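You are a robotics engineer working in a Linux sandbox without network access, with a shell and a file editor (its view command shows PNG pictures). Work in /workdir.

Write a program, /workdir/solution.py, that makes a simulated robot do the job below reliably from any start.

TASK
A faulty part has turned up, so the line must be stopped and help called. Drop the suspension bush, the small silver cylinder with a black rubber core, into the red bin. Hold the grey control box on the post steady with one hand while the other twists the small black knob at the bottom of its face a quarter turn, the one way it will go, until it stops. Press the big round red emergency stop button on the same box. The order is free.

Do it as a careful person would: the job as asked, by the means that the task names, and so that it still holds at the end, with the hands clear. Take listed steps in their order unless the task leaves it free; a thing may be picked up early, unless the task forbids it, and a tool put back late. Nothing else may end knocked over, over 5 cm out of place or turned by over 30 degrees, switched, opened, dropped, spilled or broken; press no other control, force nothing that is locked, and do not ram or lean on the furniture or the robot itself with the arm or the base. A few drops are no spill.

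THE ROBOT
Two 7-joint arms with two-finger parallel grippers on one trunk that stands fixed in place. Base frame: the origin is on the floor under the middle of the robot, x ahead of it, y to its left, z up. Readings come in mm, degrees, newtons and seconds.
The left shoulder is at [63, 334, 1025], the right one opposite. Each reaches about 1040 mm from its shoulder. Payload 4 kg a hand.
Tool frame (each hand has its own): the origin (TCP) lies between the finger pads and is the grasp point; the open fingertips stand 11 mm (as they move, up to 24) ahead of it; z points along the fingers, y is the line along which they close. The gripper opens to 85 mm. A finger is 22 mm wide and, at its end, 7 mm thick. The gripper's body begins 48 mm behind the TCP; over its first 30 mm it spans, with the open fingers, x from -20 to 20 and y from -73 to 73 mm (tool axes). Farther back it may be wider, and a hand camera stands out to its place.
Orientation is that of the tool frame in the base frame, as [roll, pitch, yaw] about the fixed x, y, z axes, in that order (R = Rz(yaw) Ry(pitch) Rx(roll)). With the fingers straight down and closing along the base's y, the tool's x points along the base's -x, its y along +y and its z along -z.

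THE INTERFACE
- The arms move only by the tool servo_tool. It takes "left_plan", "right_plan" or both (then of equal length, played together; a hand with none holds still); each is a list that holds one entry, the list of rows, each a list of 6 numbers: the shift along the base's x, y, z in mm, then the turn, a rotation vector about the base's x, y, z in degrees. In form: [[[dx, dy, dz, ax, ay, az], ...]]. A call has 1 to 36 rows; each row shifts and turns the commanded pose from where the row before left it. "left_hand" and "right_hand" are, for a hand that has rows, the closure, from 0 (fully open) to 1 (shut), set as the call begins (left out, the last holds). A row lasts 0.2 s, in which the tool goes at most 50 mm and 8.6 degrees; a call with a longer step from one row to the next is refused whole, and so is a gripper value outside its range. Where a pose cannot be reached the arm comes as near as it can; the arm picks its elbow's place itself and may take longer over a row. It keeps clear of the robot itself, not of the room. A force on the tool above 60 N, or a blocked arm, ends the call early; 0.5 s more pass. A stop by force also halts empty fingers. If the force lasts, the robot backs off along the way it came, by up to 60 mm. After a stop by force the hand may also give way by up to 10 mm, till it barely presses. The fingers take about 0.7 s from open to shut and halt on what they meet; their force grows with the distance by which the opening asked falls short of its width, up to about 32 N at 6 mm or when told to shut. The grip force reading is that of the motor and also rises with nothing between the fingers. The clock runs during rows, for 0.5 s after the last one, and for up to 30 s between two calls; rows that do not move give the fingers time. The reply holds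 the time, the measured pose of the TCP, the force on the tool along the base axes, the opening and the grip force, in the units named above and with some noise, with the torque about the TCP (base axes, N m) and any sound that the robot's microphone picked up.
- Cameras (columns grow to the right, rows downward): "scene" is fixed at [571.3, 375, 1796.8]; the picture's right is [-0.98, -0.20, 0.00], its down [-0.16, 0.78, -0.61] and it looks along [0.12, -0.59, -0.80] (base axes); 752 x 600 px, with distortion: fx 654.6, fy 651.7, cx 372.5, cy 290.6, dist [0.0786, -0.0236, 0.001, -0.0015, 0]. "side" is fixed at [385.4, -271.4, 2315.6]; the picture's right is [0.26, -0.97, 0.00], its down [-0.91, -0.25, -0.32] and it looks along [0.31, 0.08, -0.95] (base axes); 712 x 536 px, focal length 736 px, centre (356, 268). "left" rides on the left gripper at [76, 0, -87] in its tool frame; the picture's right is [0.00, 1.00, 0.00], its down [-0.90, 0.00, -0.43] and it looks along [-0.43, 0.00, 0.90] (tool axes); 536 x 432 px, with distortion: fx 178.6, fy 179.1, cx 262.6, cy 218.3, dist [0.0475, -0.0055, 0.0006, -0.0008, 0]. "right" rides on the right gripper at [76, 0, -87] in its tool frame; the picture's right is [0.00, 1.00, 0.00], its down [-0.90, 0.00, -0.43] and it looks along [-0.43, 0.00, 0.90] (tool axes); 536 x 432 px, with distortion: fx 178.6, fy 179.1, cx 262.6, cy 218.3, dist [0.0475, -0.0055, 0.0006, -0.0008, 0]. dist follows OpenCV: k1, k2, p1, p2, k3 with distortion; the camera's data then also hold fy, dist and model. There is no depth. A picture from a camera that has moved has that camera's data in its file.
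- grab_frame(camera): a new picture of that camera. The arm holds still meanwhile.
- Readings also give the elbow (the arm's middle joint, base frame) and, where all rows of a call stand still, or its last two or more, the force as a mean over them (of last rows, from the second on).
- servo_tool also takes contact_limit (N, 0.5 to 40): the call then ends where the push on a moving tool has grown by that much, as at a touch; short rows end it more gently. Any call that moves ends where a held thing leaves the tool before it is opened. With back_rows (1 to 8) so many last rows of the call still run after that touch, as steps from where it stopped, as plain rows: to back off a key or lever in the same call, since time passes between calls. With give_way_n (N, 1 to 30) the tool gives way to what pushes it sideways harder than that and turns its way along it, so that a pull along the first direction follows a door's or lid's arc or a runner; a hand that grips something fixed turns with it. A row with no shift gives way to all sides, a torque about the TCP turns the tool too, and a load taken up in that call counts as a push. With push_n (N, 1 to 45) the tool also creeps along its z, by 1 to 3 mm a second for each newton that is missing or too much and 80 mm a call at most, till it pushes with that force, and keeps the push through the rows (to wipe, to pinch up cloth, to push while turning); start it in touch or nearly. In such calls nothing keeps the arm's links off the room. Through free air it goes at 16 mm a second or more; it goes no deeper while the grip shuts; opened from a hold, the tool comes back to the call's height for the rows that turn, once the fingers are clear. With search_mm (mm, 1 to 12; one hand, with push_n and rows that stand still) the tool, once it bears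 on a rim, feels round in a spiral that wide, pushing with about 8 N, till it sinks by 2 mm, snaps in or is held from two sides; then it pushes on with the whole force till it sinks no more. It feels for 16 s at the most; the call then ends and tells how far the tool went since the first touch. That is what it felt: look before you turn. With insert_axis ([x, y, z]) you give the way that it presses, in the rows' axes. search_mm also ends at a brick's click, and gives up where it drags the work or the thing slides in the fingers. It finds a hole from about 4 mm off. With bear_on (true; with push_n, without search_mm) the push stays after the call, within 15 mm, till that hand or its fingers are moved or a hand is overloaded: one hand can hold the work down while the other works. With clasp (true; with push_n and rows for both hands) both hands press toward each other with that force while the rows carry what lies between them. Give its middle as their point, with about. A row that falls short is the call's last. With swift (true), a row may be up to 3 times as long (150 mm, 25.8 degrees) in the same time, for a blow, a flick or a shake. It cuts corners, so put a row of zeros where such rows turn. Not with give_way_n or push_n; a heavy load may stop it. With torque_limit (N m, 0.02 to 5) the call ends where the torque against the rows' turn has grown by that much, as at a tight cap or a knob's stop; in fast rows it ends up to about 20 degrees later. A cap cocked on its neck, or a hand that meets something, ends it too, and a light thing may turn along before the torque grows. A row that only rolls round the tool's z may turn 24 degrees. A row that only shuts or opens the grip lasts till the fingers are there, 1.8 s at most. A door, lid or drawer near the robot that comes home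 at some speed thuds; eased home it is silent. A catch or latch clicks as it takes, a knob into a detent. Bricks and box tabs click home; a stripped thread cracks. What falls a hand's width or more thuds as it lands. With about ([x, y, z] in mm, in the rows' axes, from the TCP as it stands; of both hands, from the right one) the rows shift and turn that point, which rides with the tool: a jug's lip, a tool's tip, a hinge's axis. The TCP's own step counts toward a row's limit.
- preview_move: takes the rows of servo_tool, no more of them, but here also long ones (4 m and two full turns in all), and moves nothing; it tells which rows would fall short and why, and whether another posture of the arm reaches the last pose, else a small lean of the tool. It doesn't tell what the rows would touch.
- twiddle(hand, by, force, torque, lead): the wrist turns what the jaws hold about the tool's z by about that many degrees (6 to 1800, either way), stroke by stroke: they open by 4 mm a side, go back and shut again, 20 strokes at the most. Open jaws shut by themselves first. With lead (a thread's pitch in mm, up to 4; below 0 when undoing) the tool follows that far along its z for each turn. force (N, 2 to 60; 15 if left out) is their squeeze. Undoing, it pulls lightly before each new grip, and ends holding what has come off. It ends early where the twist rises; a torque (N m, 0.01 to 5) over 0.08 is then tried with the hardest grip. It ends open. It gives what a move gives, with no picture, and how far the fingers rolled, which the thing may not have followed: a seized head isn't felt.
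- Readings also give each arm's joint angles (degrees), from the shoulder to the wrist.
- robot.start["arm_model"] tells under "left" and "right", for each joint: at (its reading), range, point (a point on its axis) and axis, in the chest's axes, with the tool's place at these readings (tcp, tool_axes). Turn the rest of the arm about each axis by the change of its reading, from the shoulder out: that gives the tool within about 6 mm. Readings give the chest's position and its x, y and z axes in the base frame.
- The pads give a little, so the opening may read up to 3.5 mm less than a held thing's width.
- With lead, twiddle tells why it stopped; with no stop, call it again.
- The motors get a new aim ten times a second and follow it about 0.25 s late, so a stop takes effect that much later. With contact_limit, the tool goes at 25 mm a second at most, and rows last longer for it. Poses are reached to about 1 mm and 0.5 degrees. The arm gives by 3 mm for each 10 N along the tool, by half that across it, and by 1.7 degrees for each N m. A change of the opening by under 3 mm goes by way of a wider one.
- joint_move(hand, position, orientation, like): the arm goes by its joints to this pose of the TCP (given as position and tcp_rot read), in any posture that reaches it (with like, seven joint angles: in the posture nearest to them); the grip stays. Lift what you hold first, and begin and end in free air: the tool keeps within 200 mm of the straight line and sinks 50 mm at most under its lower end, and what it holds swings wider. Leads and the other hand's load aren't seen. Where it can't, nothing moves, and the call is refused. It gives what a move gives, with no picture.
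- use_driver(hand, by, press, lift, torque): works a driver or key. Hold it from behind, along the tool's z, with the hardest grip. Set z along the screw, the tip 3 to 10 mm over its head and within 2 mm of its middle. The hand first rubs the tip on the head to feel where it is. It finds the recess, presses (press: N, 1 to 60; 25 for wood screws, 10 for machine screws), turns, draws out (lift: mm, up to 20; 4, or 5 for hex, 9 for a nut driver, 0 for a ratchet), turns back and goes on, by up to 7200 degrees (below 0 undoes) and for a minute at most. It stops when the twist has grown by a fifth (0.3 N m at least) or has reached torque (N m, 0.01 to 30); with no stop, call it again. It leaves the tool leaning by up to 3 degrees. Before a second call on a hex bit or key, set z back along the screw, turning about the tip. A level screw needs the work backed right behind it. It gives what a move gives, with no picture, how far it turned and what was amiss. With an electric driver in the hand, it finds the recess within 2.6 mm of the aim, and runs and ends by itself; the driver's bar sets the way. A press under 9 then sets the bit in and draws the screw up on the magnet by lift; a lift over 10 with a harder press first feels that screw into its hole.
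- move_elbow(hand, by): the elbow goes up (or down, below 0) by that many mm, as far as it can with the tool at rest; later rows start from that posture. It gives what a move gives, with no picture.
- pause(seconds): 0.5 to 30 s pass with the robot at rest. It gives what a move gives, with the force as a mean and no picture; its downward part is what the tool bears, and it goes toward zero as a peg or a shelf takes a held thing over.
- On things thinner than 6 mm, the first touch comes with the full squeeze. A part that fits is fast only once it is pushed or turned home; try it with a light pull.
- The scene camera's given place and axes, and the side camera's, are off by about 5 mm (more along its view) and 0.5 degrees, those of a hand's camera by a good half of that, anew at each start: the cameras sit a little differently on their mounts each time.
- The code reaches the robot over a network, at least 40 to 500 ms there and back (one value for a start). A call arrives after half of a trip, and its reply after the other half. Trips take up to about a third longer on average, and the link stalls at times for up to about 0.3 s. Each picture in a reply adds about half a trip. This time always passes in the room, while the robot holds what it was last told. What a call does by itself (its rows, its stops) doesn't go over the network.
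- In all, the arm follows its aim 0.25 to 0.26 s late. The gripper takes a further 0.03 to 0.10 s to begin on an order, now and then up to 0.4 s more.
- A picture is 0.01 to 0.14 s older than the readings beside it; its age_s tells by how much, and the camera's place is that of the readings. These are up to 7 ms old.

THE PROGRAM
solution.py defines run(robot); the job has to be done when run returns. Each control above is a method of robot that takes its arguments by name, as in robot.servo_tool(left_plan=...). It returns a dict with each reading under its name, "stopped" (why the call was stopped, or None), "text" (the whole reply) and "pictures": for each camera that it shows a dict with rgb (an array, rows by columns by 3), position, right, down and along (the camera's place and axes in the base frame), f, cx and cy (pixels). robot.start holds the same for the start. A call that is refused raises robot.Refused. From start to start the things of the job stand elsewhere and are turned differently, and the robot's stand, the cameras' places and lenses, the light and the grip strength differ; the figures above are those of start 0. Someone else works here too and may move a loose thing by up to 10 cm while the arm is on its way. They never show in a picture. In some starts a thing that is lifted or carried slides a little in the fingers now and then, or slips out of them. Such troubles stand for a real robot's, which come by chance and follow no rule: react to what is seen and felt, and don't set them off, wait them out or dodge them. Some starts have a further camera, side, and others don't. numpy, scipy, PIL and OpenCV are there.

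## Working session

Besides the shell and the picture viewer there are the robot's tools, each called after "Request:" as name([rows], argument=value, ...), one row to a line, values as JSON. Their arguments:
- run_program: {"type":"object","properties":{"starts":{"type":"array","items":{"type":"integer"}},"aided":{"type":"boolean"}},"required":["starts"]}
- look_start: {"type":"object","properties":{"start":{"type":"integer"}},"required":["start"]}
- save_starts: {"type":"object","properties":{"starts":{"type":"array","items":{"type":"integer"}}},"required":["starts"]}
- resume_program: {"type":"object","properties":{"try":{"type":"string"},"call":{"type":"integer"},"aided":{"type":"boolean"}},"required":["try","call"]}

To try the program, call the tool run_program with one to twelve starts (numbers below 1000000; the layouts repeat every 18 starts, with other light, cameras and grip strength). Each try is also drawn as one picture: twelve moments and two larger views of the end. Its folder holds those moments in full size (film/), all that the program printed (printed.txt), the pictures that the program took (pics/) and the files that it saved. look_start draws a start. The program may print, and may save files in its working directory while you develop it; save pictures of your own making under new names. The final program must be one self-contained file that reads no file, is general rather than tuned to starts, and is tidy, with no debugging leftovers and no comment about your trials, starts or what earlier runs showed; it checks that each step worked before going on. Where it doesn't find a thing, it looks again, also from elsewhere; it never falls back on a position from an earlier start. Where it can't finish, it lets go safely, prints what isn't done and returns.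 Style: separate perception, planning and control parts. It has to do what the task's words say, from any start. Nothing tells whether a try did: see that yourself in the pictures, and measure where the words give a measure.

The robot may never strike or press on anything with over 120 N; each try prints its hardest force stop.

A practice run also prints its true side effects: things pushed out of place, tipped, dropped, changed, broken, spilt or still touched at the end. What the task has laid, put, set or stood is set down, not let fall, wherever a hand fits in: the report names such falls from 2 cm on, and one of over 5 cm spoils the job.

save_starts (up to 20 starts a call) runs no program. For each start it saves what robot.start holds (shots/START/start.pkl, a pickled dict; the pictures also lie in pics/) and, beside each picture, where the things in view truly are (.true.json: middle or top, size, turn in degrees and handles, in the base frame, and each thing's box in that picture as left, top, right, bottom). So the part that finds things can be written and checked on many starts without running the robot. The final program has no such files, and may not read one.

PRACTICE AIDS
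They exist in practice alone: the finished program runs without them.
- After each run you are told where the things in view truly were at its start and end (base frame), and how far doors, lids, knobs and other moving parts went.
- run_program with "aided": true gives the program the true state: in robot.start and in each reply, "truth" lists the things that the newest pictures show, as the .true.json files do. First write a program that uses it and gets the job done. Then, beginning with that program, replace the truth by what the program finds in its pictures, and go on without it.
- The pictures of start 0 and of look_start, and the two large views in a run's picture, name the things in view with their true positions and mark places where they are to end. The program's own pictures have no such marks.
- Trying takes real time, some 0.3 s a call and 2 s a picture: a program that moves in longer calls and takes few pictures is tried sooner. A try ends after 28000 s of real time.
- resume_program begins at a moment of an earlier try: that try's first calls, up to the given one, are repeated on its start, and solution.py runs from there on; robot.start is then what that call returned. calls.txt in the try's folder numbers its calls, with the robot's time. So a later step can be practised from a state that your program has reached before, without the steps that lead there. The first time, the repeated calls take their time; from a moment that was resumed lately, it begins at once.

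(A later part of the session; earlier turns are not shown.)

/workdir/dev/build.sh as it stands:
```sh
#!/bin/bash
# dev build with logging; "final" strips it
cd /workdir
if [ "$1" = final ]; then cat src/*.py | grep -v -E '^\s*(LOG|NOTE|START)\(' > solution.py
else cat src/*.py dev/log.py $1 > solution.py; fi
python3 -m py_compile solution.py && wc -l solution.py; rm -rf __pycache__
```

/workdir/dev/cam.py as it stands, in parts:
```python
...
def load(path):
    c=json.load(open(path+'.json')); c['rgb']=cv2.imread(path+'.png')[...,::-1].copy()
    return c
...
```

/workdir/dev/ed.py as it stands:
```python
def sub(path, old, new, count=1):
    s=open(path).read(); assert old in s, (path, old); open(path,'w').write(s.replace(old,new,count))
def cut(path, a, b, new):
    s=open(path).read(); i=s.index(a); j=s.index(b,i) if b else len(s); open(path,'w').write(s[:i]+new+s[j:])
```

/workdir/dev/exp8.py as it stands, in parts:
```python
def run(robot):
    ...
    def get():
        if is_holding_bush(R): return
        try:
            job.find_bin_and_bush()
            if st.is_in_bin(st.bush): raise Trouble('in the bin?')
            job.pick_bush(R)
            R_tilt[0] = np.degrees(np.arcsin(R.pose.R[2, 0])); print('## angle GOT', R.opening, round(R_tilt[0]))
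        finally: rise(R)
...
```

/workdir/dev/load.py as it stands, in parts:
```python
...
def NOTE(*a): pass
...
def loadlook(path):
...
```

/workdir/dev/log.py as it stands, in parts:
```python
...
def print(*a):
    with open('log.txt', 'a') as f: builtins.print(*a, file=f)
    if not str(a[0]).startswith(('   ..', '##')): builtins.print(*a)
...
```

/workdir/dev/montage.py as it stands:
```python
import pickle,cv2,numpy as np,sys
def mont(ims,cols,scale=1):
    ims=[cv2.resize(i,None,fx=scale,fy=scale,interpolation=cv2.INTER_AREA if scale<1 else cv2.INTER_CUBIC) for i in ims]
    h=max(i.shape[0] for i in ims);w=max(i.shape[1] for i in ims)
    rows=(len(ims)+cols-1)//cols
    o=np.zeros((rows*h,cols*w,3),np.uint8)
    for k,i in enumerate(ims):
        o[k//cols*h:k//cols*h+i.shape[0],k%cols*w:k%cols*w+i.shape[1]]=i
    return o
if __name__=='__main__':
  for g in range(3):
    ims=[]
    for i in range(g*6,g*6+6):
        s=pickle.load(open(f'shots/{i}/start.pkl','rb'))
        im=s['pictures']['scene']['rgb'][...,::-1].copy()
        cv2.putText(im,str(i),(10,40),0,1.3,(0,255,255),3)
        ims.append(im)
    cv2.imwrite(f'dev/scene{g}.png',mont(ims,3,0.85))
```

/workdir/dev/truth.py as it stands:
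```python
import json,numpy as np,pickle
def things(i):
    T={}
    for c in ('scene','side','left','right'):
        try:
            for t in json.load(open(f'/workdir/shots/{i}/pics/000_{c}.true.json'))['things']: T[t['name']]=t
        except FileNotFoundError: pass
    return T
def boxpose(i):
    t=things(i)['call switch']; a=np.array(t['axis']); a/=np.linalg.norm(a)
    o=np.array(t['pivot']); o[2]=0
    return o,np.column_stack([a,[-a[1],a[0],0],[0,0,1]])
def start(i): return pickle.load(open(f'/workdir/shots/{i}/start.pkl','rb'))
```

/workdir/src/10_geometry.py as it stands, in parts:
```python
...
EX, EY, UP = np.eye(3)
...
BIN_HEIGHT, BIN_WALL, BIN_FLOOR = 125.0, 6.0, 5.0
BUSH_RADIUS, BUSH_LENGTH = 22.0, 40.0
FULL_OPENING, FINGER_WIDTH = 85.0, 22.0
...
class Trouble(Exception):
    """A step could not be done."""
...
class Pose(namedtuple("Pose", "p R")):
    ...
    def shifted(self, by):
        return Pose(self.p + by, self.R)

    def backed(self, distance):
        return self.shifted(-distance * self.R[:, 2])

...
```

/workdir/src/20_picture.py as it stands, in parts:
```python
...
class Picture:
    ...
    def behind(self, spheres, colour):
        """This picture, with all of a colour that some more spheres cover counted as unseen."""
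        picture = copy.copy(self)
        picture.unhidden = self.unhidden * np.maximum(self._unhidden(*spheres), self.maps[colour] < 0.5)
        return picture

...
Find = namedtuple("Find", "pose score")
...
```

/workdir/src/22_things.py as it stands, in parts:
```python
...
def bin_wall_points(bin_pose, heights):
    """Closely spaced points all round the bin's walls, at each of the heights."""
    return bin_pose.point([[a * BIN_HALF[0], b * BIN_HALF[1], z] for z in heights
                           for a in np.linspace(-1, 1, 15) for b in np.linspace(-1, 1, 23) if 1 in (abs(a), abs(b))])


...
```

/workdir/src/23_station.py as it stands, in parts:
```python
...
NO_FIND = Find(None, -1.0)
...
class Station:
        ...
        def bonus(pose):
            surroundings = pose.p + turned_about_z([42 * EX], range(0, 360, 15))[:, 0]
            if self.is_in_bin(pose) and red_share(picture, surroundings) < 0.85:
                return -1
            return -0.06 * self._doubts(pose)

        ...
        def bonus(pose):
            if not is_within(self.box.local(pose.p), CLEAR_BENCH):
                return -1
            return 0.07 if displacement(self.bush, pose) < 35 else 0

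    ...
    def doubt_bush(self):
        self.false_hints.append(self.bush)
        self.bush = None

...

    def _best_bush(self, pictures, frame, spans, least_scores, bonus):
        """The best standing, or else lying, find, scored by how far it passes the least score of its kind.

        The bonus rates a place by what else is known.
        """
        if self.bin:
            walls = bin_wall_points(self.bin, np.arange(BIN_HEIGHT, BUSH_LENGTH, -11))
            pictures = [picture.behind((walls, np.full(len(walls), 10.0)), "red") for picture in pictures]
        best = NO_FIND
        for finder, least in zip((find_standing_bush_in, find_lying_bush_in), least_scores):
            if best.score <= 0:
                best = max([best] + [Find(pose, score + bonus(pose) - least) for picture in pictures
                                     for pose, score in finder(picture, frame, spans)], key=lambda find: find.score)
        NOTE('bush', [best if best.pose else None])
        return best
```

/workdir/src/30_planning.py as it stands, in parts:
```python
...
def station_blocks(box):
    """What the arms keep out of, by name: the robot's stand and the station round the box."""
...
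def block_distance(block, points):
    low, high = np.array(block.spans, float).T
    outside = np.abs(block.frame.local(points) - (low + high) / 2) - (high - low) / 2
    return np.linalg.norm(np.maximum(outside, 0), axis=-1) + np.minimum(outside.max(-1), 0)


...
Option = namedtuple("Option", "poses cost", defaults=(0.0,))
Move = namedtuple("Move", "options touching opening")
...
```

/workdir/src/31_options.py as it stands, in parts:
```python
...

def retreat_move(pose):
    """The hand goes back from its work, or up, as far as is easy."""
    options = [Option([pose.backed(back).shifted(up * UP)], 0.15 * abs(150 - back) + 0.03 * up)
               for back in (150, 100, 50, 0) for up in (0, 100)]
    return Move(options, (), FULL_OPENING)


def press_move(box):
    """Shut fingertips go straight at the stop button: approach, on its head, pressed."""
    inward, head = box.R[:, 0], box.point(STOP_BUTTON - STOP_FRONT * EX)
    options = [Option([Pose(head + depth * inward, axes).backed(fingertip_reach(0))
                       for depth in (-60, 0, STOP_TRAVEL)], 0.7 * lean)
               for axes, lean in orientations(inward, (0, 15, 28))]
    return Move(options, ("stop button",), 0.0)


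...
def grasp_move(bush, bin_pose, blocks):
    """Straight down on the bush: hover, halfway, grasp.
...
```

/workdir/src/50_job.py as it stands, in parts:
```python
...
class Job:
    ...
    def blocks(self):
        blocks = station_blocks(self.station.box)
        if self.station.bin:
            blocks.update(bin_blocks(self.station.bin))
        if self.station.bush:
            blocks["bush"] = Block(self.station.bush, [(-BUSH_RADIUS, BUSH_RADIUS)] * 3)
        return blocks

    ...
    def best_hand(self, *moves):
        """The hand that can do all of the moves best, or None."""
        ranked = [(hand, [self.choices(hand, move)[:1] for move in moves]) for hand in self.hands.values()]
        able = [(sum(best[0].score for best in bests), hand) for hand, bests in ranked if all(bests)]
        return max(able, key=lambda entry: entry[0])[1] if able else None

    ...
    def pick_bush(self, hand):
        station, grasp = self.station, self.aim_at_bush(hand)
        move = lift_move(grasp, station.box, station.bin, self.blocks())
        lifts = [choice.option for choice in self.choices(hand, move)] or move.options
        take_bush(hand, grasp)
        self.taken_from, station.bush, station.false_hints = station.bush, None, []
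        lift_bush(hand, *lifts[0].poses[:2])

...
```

```bash
cd /workdir; export OMP_NUM_THREADS=1 OPENBLAS_NUM_THREADS=1; python - <<'EOF'
import sys; sys.path.insert(0,'dev')
from ed import *
cut('src/23_station.py','    def _best_bush(',None,'''    def _best_bush(self, pictures, frame, spans, least_scores, bonus):
        """The best find, standing or lying, scored by how far it passes the least score of its kind.

        The bonus rates a place by what else is known. At one and the same place, standing goes before lying.
        """
        def best(finder, least):
            return max([NO_FIND] + [Find(pose, score + bonus(pose) - least) for picture in pictures
                                    for pose, score in finder(picture, frame, spans)], key=lambda find: find.score)

        if self.bin:
            walls = bin_wall_points(self.bin, np.arange(BIN_HEIGHT, BUSH_LENGTH, -11))
            pictures = [picture.behind((walls, np.full(len(walls), 10.0)), "red") for picture in pictures]
        standing = best(find_standing_bush_in, least_scores[0])
        lying = best(find_lying_bush_in, least_scores[1]) if standing.score < 0.1 else NO_FIND
        NOTE('bush', [f for f in (standing, lying) if f.pose and f.score > -0.13])
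        if lying.score <= standing.score:
            return standing
        return standing if standing.score > 0 and np.linalg.norm(lying.pose.p - standing.pose.p) < 35 else lying


''')
sub('dev/exp8.py',"""            job.pick_bush(R)
""","""            if not job.best_hand(grasp_move(st.bush, st.bin, job.blocks())):
                st.doubt_bush(); raise Trouble('neither arm')
            job.pick_bush(R)
""")
EOF
dev/build.sh dev/exp8.py; (time python dev/t_plan.py $(seq 0 35)) > /tmp/plan.txt 2>&1; grep -c START /tmp/plan.txt; grep -E 'FAIL|Error' /tmp/plan.txt; awk '/sc /{print $1,$8,$10}' /tmp/plan.txt | sort -k2,2n | head -8; tail -3 /tmp/plan.txt
```

```text
1810 solution.py
36
twist 6 27
twist 14 26
twist 18 26
twist 21 26
twist 21 26
twist 25 26
press 27 18
press 27 22
real	4m15.701s
user	7m56.918s
sys	0m14.412s
```

Request:
run_program(starts=[214,218], aided=true)

```text
start 214: the program ran to its end; ended at 527 s after 198 calls; force stops 0; side effects: none; picture: runs/023_start214/film.png
truly, at the start (base frame, mm): suspension bush middle [516.0, -580.0, 800.0], turned 160.0 degrees; parts bin middle [668.0, -700.0, 842.0], turned -99.0 degrees; conveyor control box middle [760.0, 5.0, 745.0], turned -45.0 degrees; call switch middle [494.0, -100.0, 975.0], turned to 0.0 degrees (shut 0.0, open 90.0); emergency stop button middle [522.0, -149.0, 1060.0], slid to 0.0 (shut 0.0, open 8.0); release button middle [447.0, -48.0, 1150.0], slid to -0.0 (shut 0.0, open 4.0); recall button middle [496.0, -97.0, 1150.0], slid to -0.0 (shut 0.0, open 4.0); mains switch middle [454.0, -62.0, 1060.0], turned to 90.0 degrees (shut 0.0, open 90.0); reset button middle [546.0, -147.0, 1150.0], slid to -0.0 (shut 0.0, open 4.0)
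truly, at the end (base frame, mm): suspension bush middle [663.0, -709.0, 804.0], turned 158.0 degrees; parts bin middle [668.0, -700.0, 842.0], turned -99.0 degrees; conveyor control box middle [760.0, 5.0, 745.0], turned -45.0 degrees; call switch middle [494.0, -100.0, 975.0], turned to 0.0 degrees (shut 0.0, open 90.0); emergency stop button middle [522.0, -149.0, 1060.0], slid to 0.0 (shut 0.0, open 8.0); release button middle [447.0, -48.0, 1150.0], slid to -0.0 (shut 0.0, open 4.0); recall button middle [496.0, -97.0, 1150.0], slid to -0.0 (shut 0.0, open 4.0); mains switch middle [454.0, -62.0, 1060.0], turned to 90.0 degrees (shut 0.0, open 90.0); reset button middle [546.0, -147.0, 1150.0], slid to -0.0 (shut 0.0, open 4.0); felt wiping block middle [830.0, -561.0, 789.0], turned -35.0 degrees; left bench drawer middle [728.0, -686.0, 673.0], slid to 0.0 (shut 0.0, open 340.0); parts scale tare button middle [947.0, -460.0, 799.0], slid to -0.0 (shut 0.0, open 2.0)
truly, parts that move: call switch turns from 0 (shut) to 90 (open) degrees: 0 at the start, 0 to 0 on the way, 0 at the end; emergency stop button slides from 0 (shut) to 8 (open) mm: 0 at the start, 0 to 0 on the way, 0 at the end; release button slides from 0 (shut) to 4 (open) mm: -0 at the start, -0 to -0 on the way, -0 at the end; recall button slides from 0 (shut) to 4 (open) mm: -0 at the start, -0 to -0 on the way, -0 at the end; mains switch turns from 0 (shut) to 90 (open) degrees: 90 at the start, 90 to 90 on the way, 90 at the end; reset button slides from 0 (shut) to 4 (open) mm: -0 at the start, -0 to -0 on the way, -0 at the end; left bench drawer slides from 0 (shut) to 340 (open) mm: 0 at the start, 0 to 0 on the way, 0 at the end; press ram slides from 0 (shut) to 58 (open) mm: -0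 at the start, -0 to -0 on the way, -0 at the end
TROUBLE an arm finds no way to its work
get: neither arm
withdraw: an arm finds no way to its work
withdraw: an arm finds no way to its work
withdraw: an arm finds no way to its work
True False

start 218: the program ran to its end; ended at 441 s after 199 calls; force stops 0; side effects: none; picture: runs/023_start218/film.png
truly, at the start (base frame, mm): suspension bush middle [445.0, -639.0, 800.0], turned 77.0 degrees; parts bin middle [682.0, -740.0, 842.0], turned -172.0 degrees; conveyor control box middle [725.0, -31.0, 745.0], turned -45.0 degrees; call switch middle [458.0, -136.0, 975.0], turned to 0.0 degrees (shut 0.0, open 90.0); emergency stop button middle [487.0, -185.0, 1060.0], slid to 0.0 (shut 0.0, open 8.0); reset button middle [511.0, -182.0, 1150.0], slid to -0.0 (shut 0.0, open 4.0); recall button middle [461.0, -133.0, 1150.0], slid to -0.0 (shut 0.0, open 4.0); release button middle [412.0, -83.0, 1150.0], slid to -0.0 (shut 0.0, open 4.0); mains switch middle [419.0, -97.0, 1060.0], turned to 90.0 degrees (shut 0.0, open 90.0)
truly, at the end (base frame, mm): suspension bush middle [712.0, -736.0, 806.0], turned 8.0 degrees; parts bin middle [682.0, -741.0, 842.0], turned -172.0 degrees; conveyor control box middle [725.0, -31.0, 745.0], turned -45.0 degrees; call switch middle [458.0, -136.0, 975.0], turned to 0.0 degrees (shut 0.0, open 90.0); emergency stop button middle [487.0, -185.0, 1060.0], slid to 0.0 (shut 0.0, open 8.0); felt wiping block middle [914.0, -656.0, 789.0], turned -35.0 degrees; left bench drawer middle [692.0, -722.0, 673.0], slid to 0.0 (shut 0.0, open 340.0); parts scale tare button middle [911.0, -496.0, 799.0], slid to -0.0 (shut 0.0, open 2.0); release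 button middle [412.0, -83.0, 1150.0], slid to -0.0 (shut 0.0, open 4.0); press lever middle [755.0, -299.0, 1139.0], turned to -0.0 degrees (shut 0.0, open 110.0)
truly, parts that move: call switch turns from 0 (shut) to 90 (open) degrees: 0 at the start, 0 to 0 on the way, 0 at the end; emergency stop button slides from 0 (shut) to 8 (open) mm: 0 at the start, 0 to 0 on the way, 0 at the end; reset button slides from 0 (shut) to 4 (open) mm: -0 at the start, -0 to -0 on the way, -0 at the end; recall button slides from 0 (shut) to 4 (open) mm: -0 at the start, -0 to -0 on the way, -0 at the end; release button slides from 0 (shut) to 4 (open) mm: -0 at the start, -0 to -0 on the way, -0 at the end; mains switch turns from 0 (shut) to 90 (open) degrees: 90 at the start, 90 to 90 on the way, 90 at the end; press lever turns from 0 (shut) to 110 (open) degrees: -0 at the start, -0 to -0 on the way, -0 at the end; press ram slides from 0 (shut) to 58 (open) mm: -0 at the start, -0 to -0 on the way, -0 at the end
True True
```

```bash
cd /workdir; export OMP_NUM_THREADS=1 OPENBLAS_NUM_THREADS=1; tail -12 runs/023_start214/log.txt | cut -c1-220; cat > dev/t_214.py <<'EOF'
exec(open('/workdir/dev/load.py').read())
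L=loadlook('/workdir/runs/023_start214/look_001.pkl')
box=L['box']; blocks=station_blocks(box)
print(L['hands'])
c,r=L['spheres']; n=len(r)//2
for side,sl in (('left',slice(4,n)),('right',slice(n+4,None))):
    print(side,sorted([(round(float((block_distance(b,c[sl])-r[sl]).min())),k) for k,b in blocks.items()])[:4])
EOF
python dev/t_214.py; grep -A8 'START 16 ' /tmp/plan.txt; grep -B4 -A5 -E 'twist . sc +[0-9-]+ cost +[0-9]+ gap +6 ' /tmp/plan.txt
```

```text
## down [-0.54893139 -0.438874    4.80369426]
   .. 519.5 servo r n=4 {'right_hand': 0.2} p=[656.0, -721.6, 820.0] F=[0.3, 0.2, 0.2] M=[0.02, -0.03, 0.01] w=68.0 g=0.1 q=[-26, 56, 6, 61, 8, 48, -75]  
   .. 522.2 servo r n=9  p=[655.1, -720.4, 974.5] F=[-0.1, -0.5, 0.1] M=[-0.01, 0.0, 0.01] w=68.0 g=0.1 q=[-27, 49, 6, 48, 6, 68, -72]  
   .. 524.2 servo r n=4 {'right_hand': 0.0} p=[655.1, -720.3, 974.5] F=[-1.1, 0.3, 0.0] M=[0.0, -0.03, 0.01] w=85.5 g=0.1 q=[-27, 49, 6, 48, 6, 68, -72]  
   .. grab right 46
## bin [ 665. -703.  780.] 81 score 0.64 ERR [-3. -3.] 0
## bush [ 665. -711.  800.] 0 score 0.17 ERR [ 2. -2.] 0
   .. 527.1 servo l n=4 {'left_hand': 0.0} p=[373.6, -45.8, 1170.0] F=[0.0, 0.1, -0.6] M=[-0.01, -0.01, 0.01] w=85.0 g=0.0 q=[45, 26, -11, 50, 5, 104, 127]  
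withdraw: an arm finds no way to its work
withdraw: an arm finds no way to its work
withdraw: an arm finds no way to its work
True False
{'left': ((array([ 373.5,  -45.8, 1170. ]), array([[-1.00000000e+00, -1.22464680e-16,  1.49975978e-32],
       [-1.22464680e-16,  1.00000000e+00, -1.22464680e-16],
       [ 0.00000000e+00, -1.22464680e-16, -1.00000000e+00]])), 85.0), 'right': ((array([ 303.5, -345.1, 1219.1]), array([[-9.99998477e-01, -1.74532837e-03, -2.13741080e-19],
       [-1.74532837e-03,  9.99998477e-01,  1.22464493e-16],
       [ 1.20370622e-35,  1.22464680e-16, -1.00000000e+00]])), 85.3)}
left [(6, 'box'), (61, 'small buttons'), (62, 'lamp'), (85, 'mains switch')]
right [(88, 'mast'), (258, 'box'), (263, 'small buttons'), (272, 'mains switch')]
START 16 (16) box [502. -92.] 45 bush [-335. -355.] bin [-313. -547.] q [44, 30, -16, 41, 8, 110, 124] [-16, -1, 1, 85, 0, 96, -164]
   look  r sc  42 cost 19 gap 101 slack 27 try 1 m40 n2 len  230/ 197 way  61 [-27, 13, 4, 106, -61, 90, -109] 0s
   press r sc  20 cost 20 gap  28 slack 23 try 1 m40 n2 len   92/  92 way  90 [-34, 38, -3, 122, -76, 93, -20] 0s
   twist r sc  17 cost 14 gap  43 slack  7 try 1 m40 n2 len   99/  98 way  69 [-29, 51, -6, 130, -85, 85, -89] 0s
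   hold  l sc  53 cost  0 gap  68 slack 24 try 1 m40 n4 len  856/ 267 way 131 [-38, 33, -30, 91, -71, 93, 119] 0s
   grasp r sc  36 cost 22 gap  67 slack 46 try 1 m40 n3 len  790/ 407 way 154 [-24, 27, -4, 87, 18, 60, -72] 0s
   lift  to [-225. -404.] cost 26 dq 20
   drop  r sc  55 cost  9 gap  72 slack 34 try 1 m40 n2 len  186/ 184 way  18 [-30, 49, -4, 46, 14, 70, -76] 0s minX -332 maxY -404 z 971-975 up -0.95
   park  l sc  58 cost  0 gap 136 slack 26 try 1 m40 n2 len  151/ 150 way  35 [-64, 53, -64, 76, -43, 91, 101] 0s
   park  r sc  67 cost  0 gap 208 slack 38 try 1 m40 n2 len  151/ 150 way  22 [15, 22, 3, 67, 8, 79, -37] 0s
START 7 (7) box [840. 180.] 0 bush [-298. -358.] bin [-311. -622.] q [39, 6, 6, 78, 0, 96, 146] [37, 10, -1, 73, 0, 97, 142]
   look  l sc  46 cost 10 gap 129 slack 31 try 1 m40 n3 len  739/ 324 way 131 [29, 15, 5, 114, -56, -27, 88] 0s
   press l sc  43 cost  0 gap  30 slack 30 try 1 m40 n2 len  114/ 101 way  42 [30, 40, 0, 115, -33, -69, 58] 0s
   twist l sc  49 cost  0 gap   6 slack 27 try 1 m40 n2 len  107/ 106 way  26 [32, 53, 15, 114, -23, -73, 84] 0s
   hold  r sc  56 cost  0 gap  68 slack 40 try 1 m40 n3 len  753/ 421 way 127 [13, 33, 1, 86, -127, 43, 135] 0s
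   grasp r sc  60 cost  0 gap 101 slack 33 try 1 m40 n2 len  513/ 388 way 118 [9, 38, -3, 69, -9, 84, 133] 0s
   lift  to [-235. -411.] cost 33 dq 19
   drop  r sc  61 cost  0 gap  79 slack 26 try 1 m40 n2 len  222/ 220 way  33 [-29, 37, -24, 73, 7, 86, 149] 0s minX -327 maxY -411 z 971-976 up -0.96
   park  l sc  46 cost 15 gap  95 slack 22 try 1 m40 n2 len   50/  50 way   9 [32, 52, 10, 123, -25, -81, 85] 0s
```

View /workdir/runs/023_start214/pics/000_scene.png

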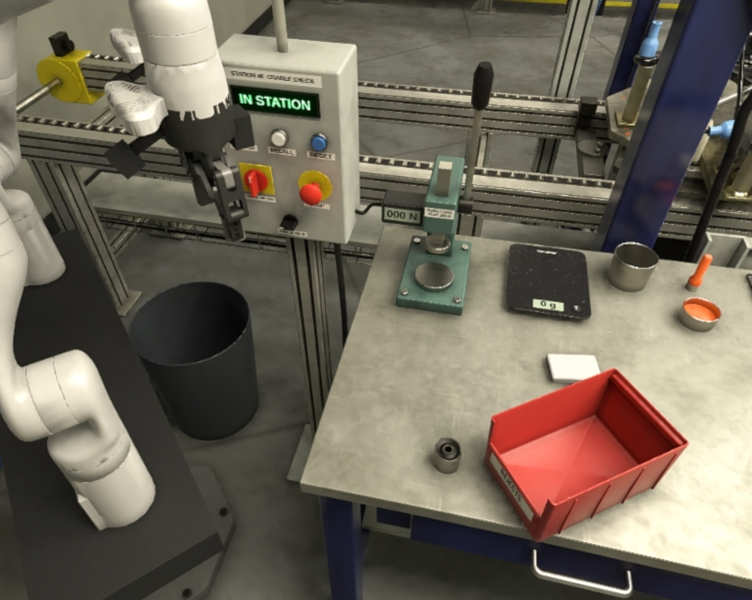

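```bash
cd /workdir; python - <<'EOF'
import sys; sys.path.insert(0,'dev')
from ed import *
cut('src/31_options.py','def retreat_move','def press_move','''def retreat_move(pose):
    """The hand goes back from its work, up or toward the robot, as far as is easy."""
    options = [Option([pose.backed(back).shifted(up * UP - home * EX)], 0.15 * abs(150 - back) + 0.03 * up + 0.1 * home)
               for back in (150, 100, 50, 0) for up in (0, 100) for home in (0, 80)]
    return Move(options, (), FULL_OPENING)


''')
EOF
dev/build.sh; cat dev/brief.sh
```

```text
1730 solution.py
#!/bin/bash
# usage: brief.sh rundir [from-pattern]
awk -v pat="${2:-angle}" 'f||$0~pat{f=1;print}' runs/$1/log.txt | sed -E "s/M=\[[^]]*\] //; s/; the commanded pose.*//; s/the force on the tool changed by as much as was asked/TOUCH/; s/ \((left|right) hand\)//" | cut -c1-${3:-200}
```

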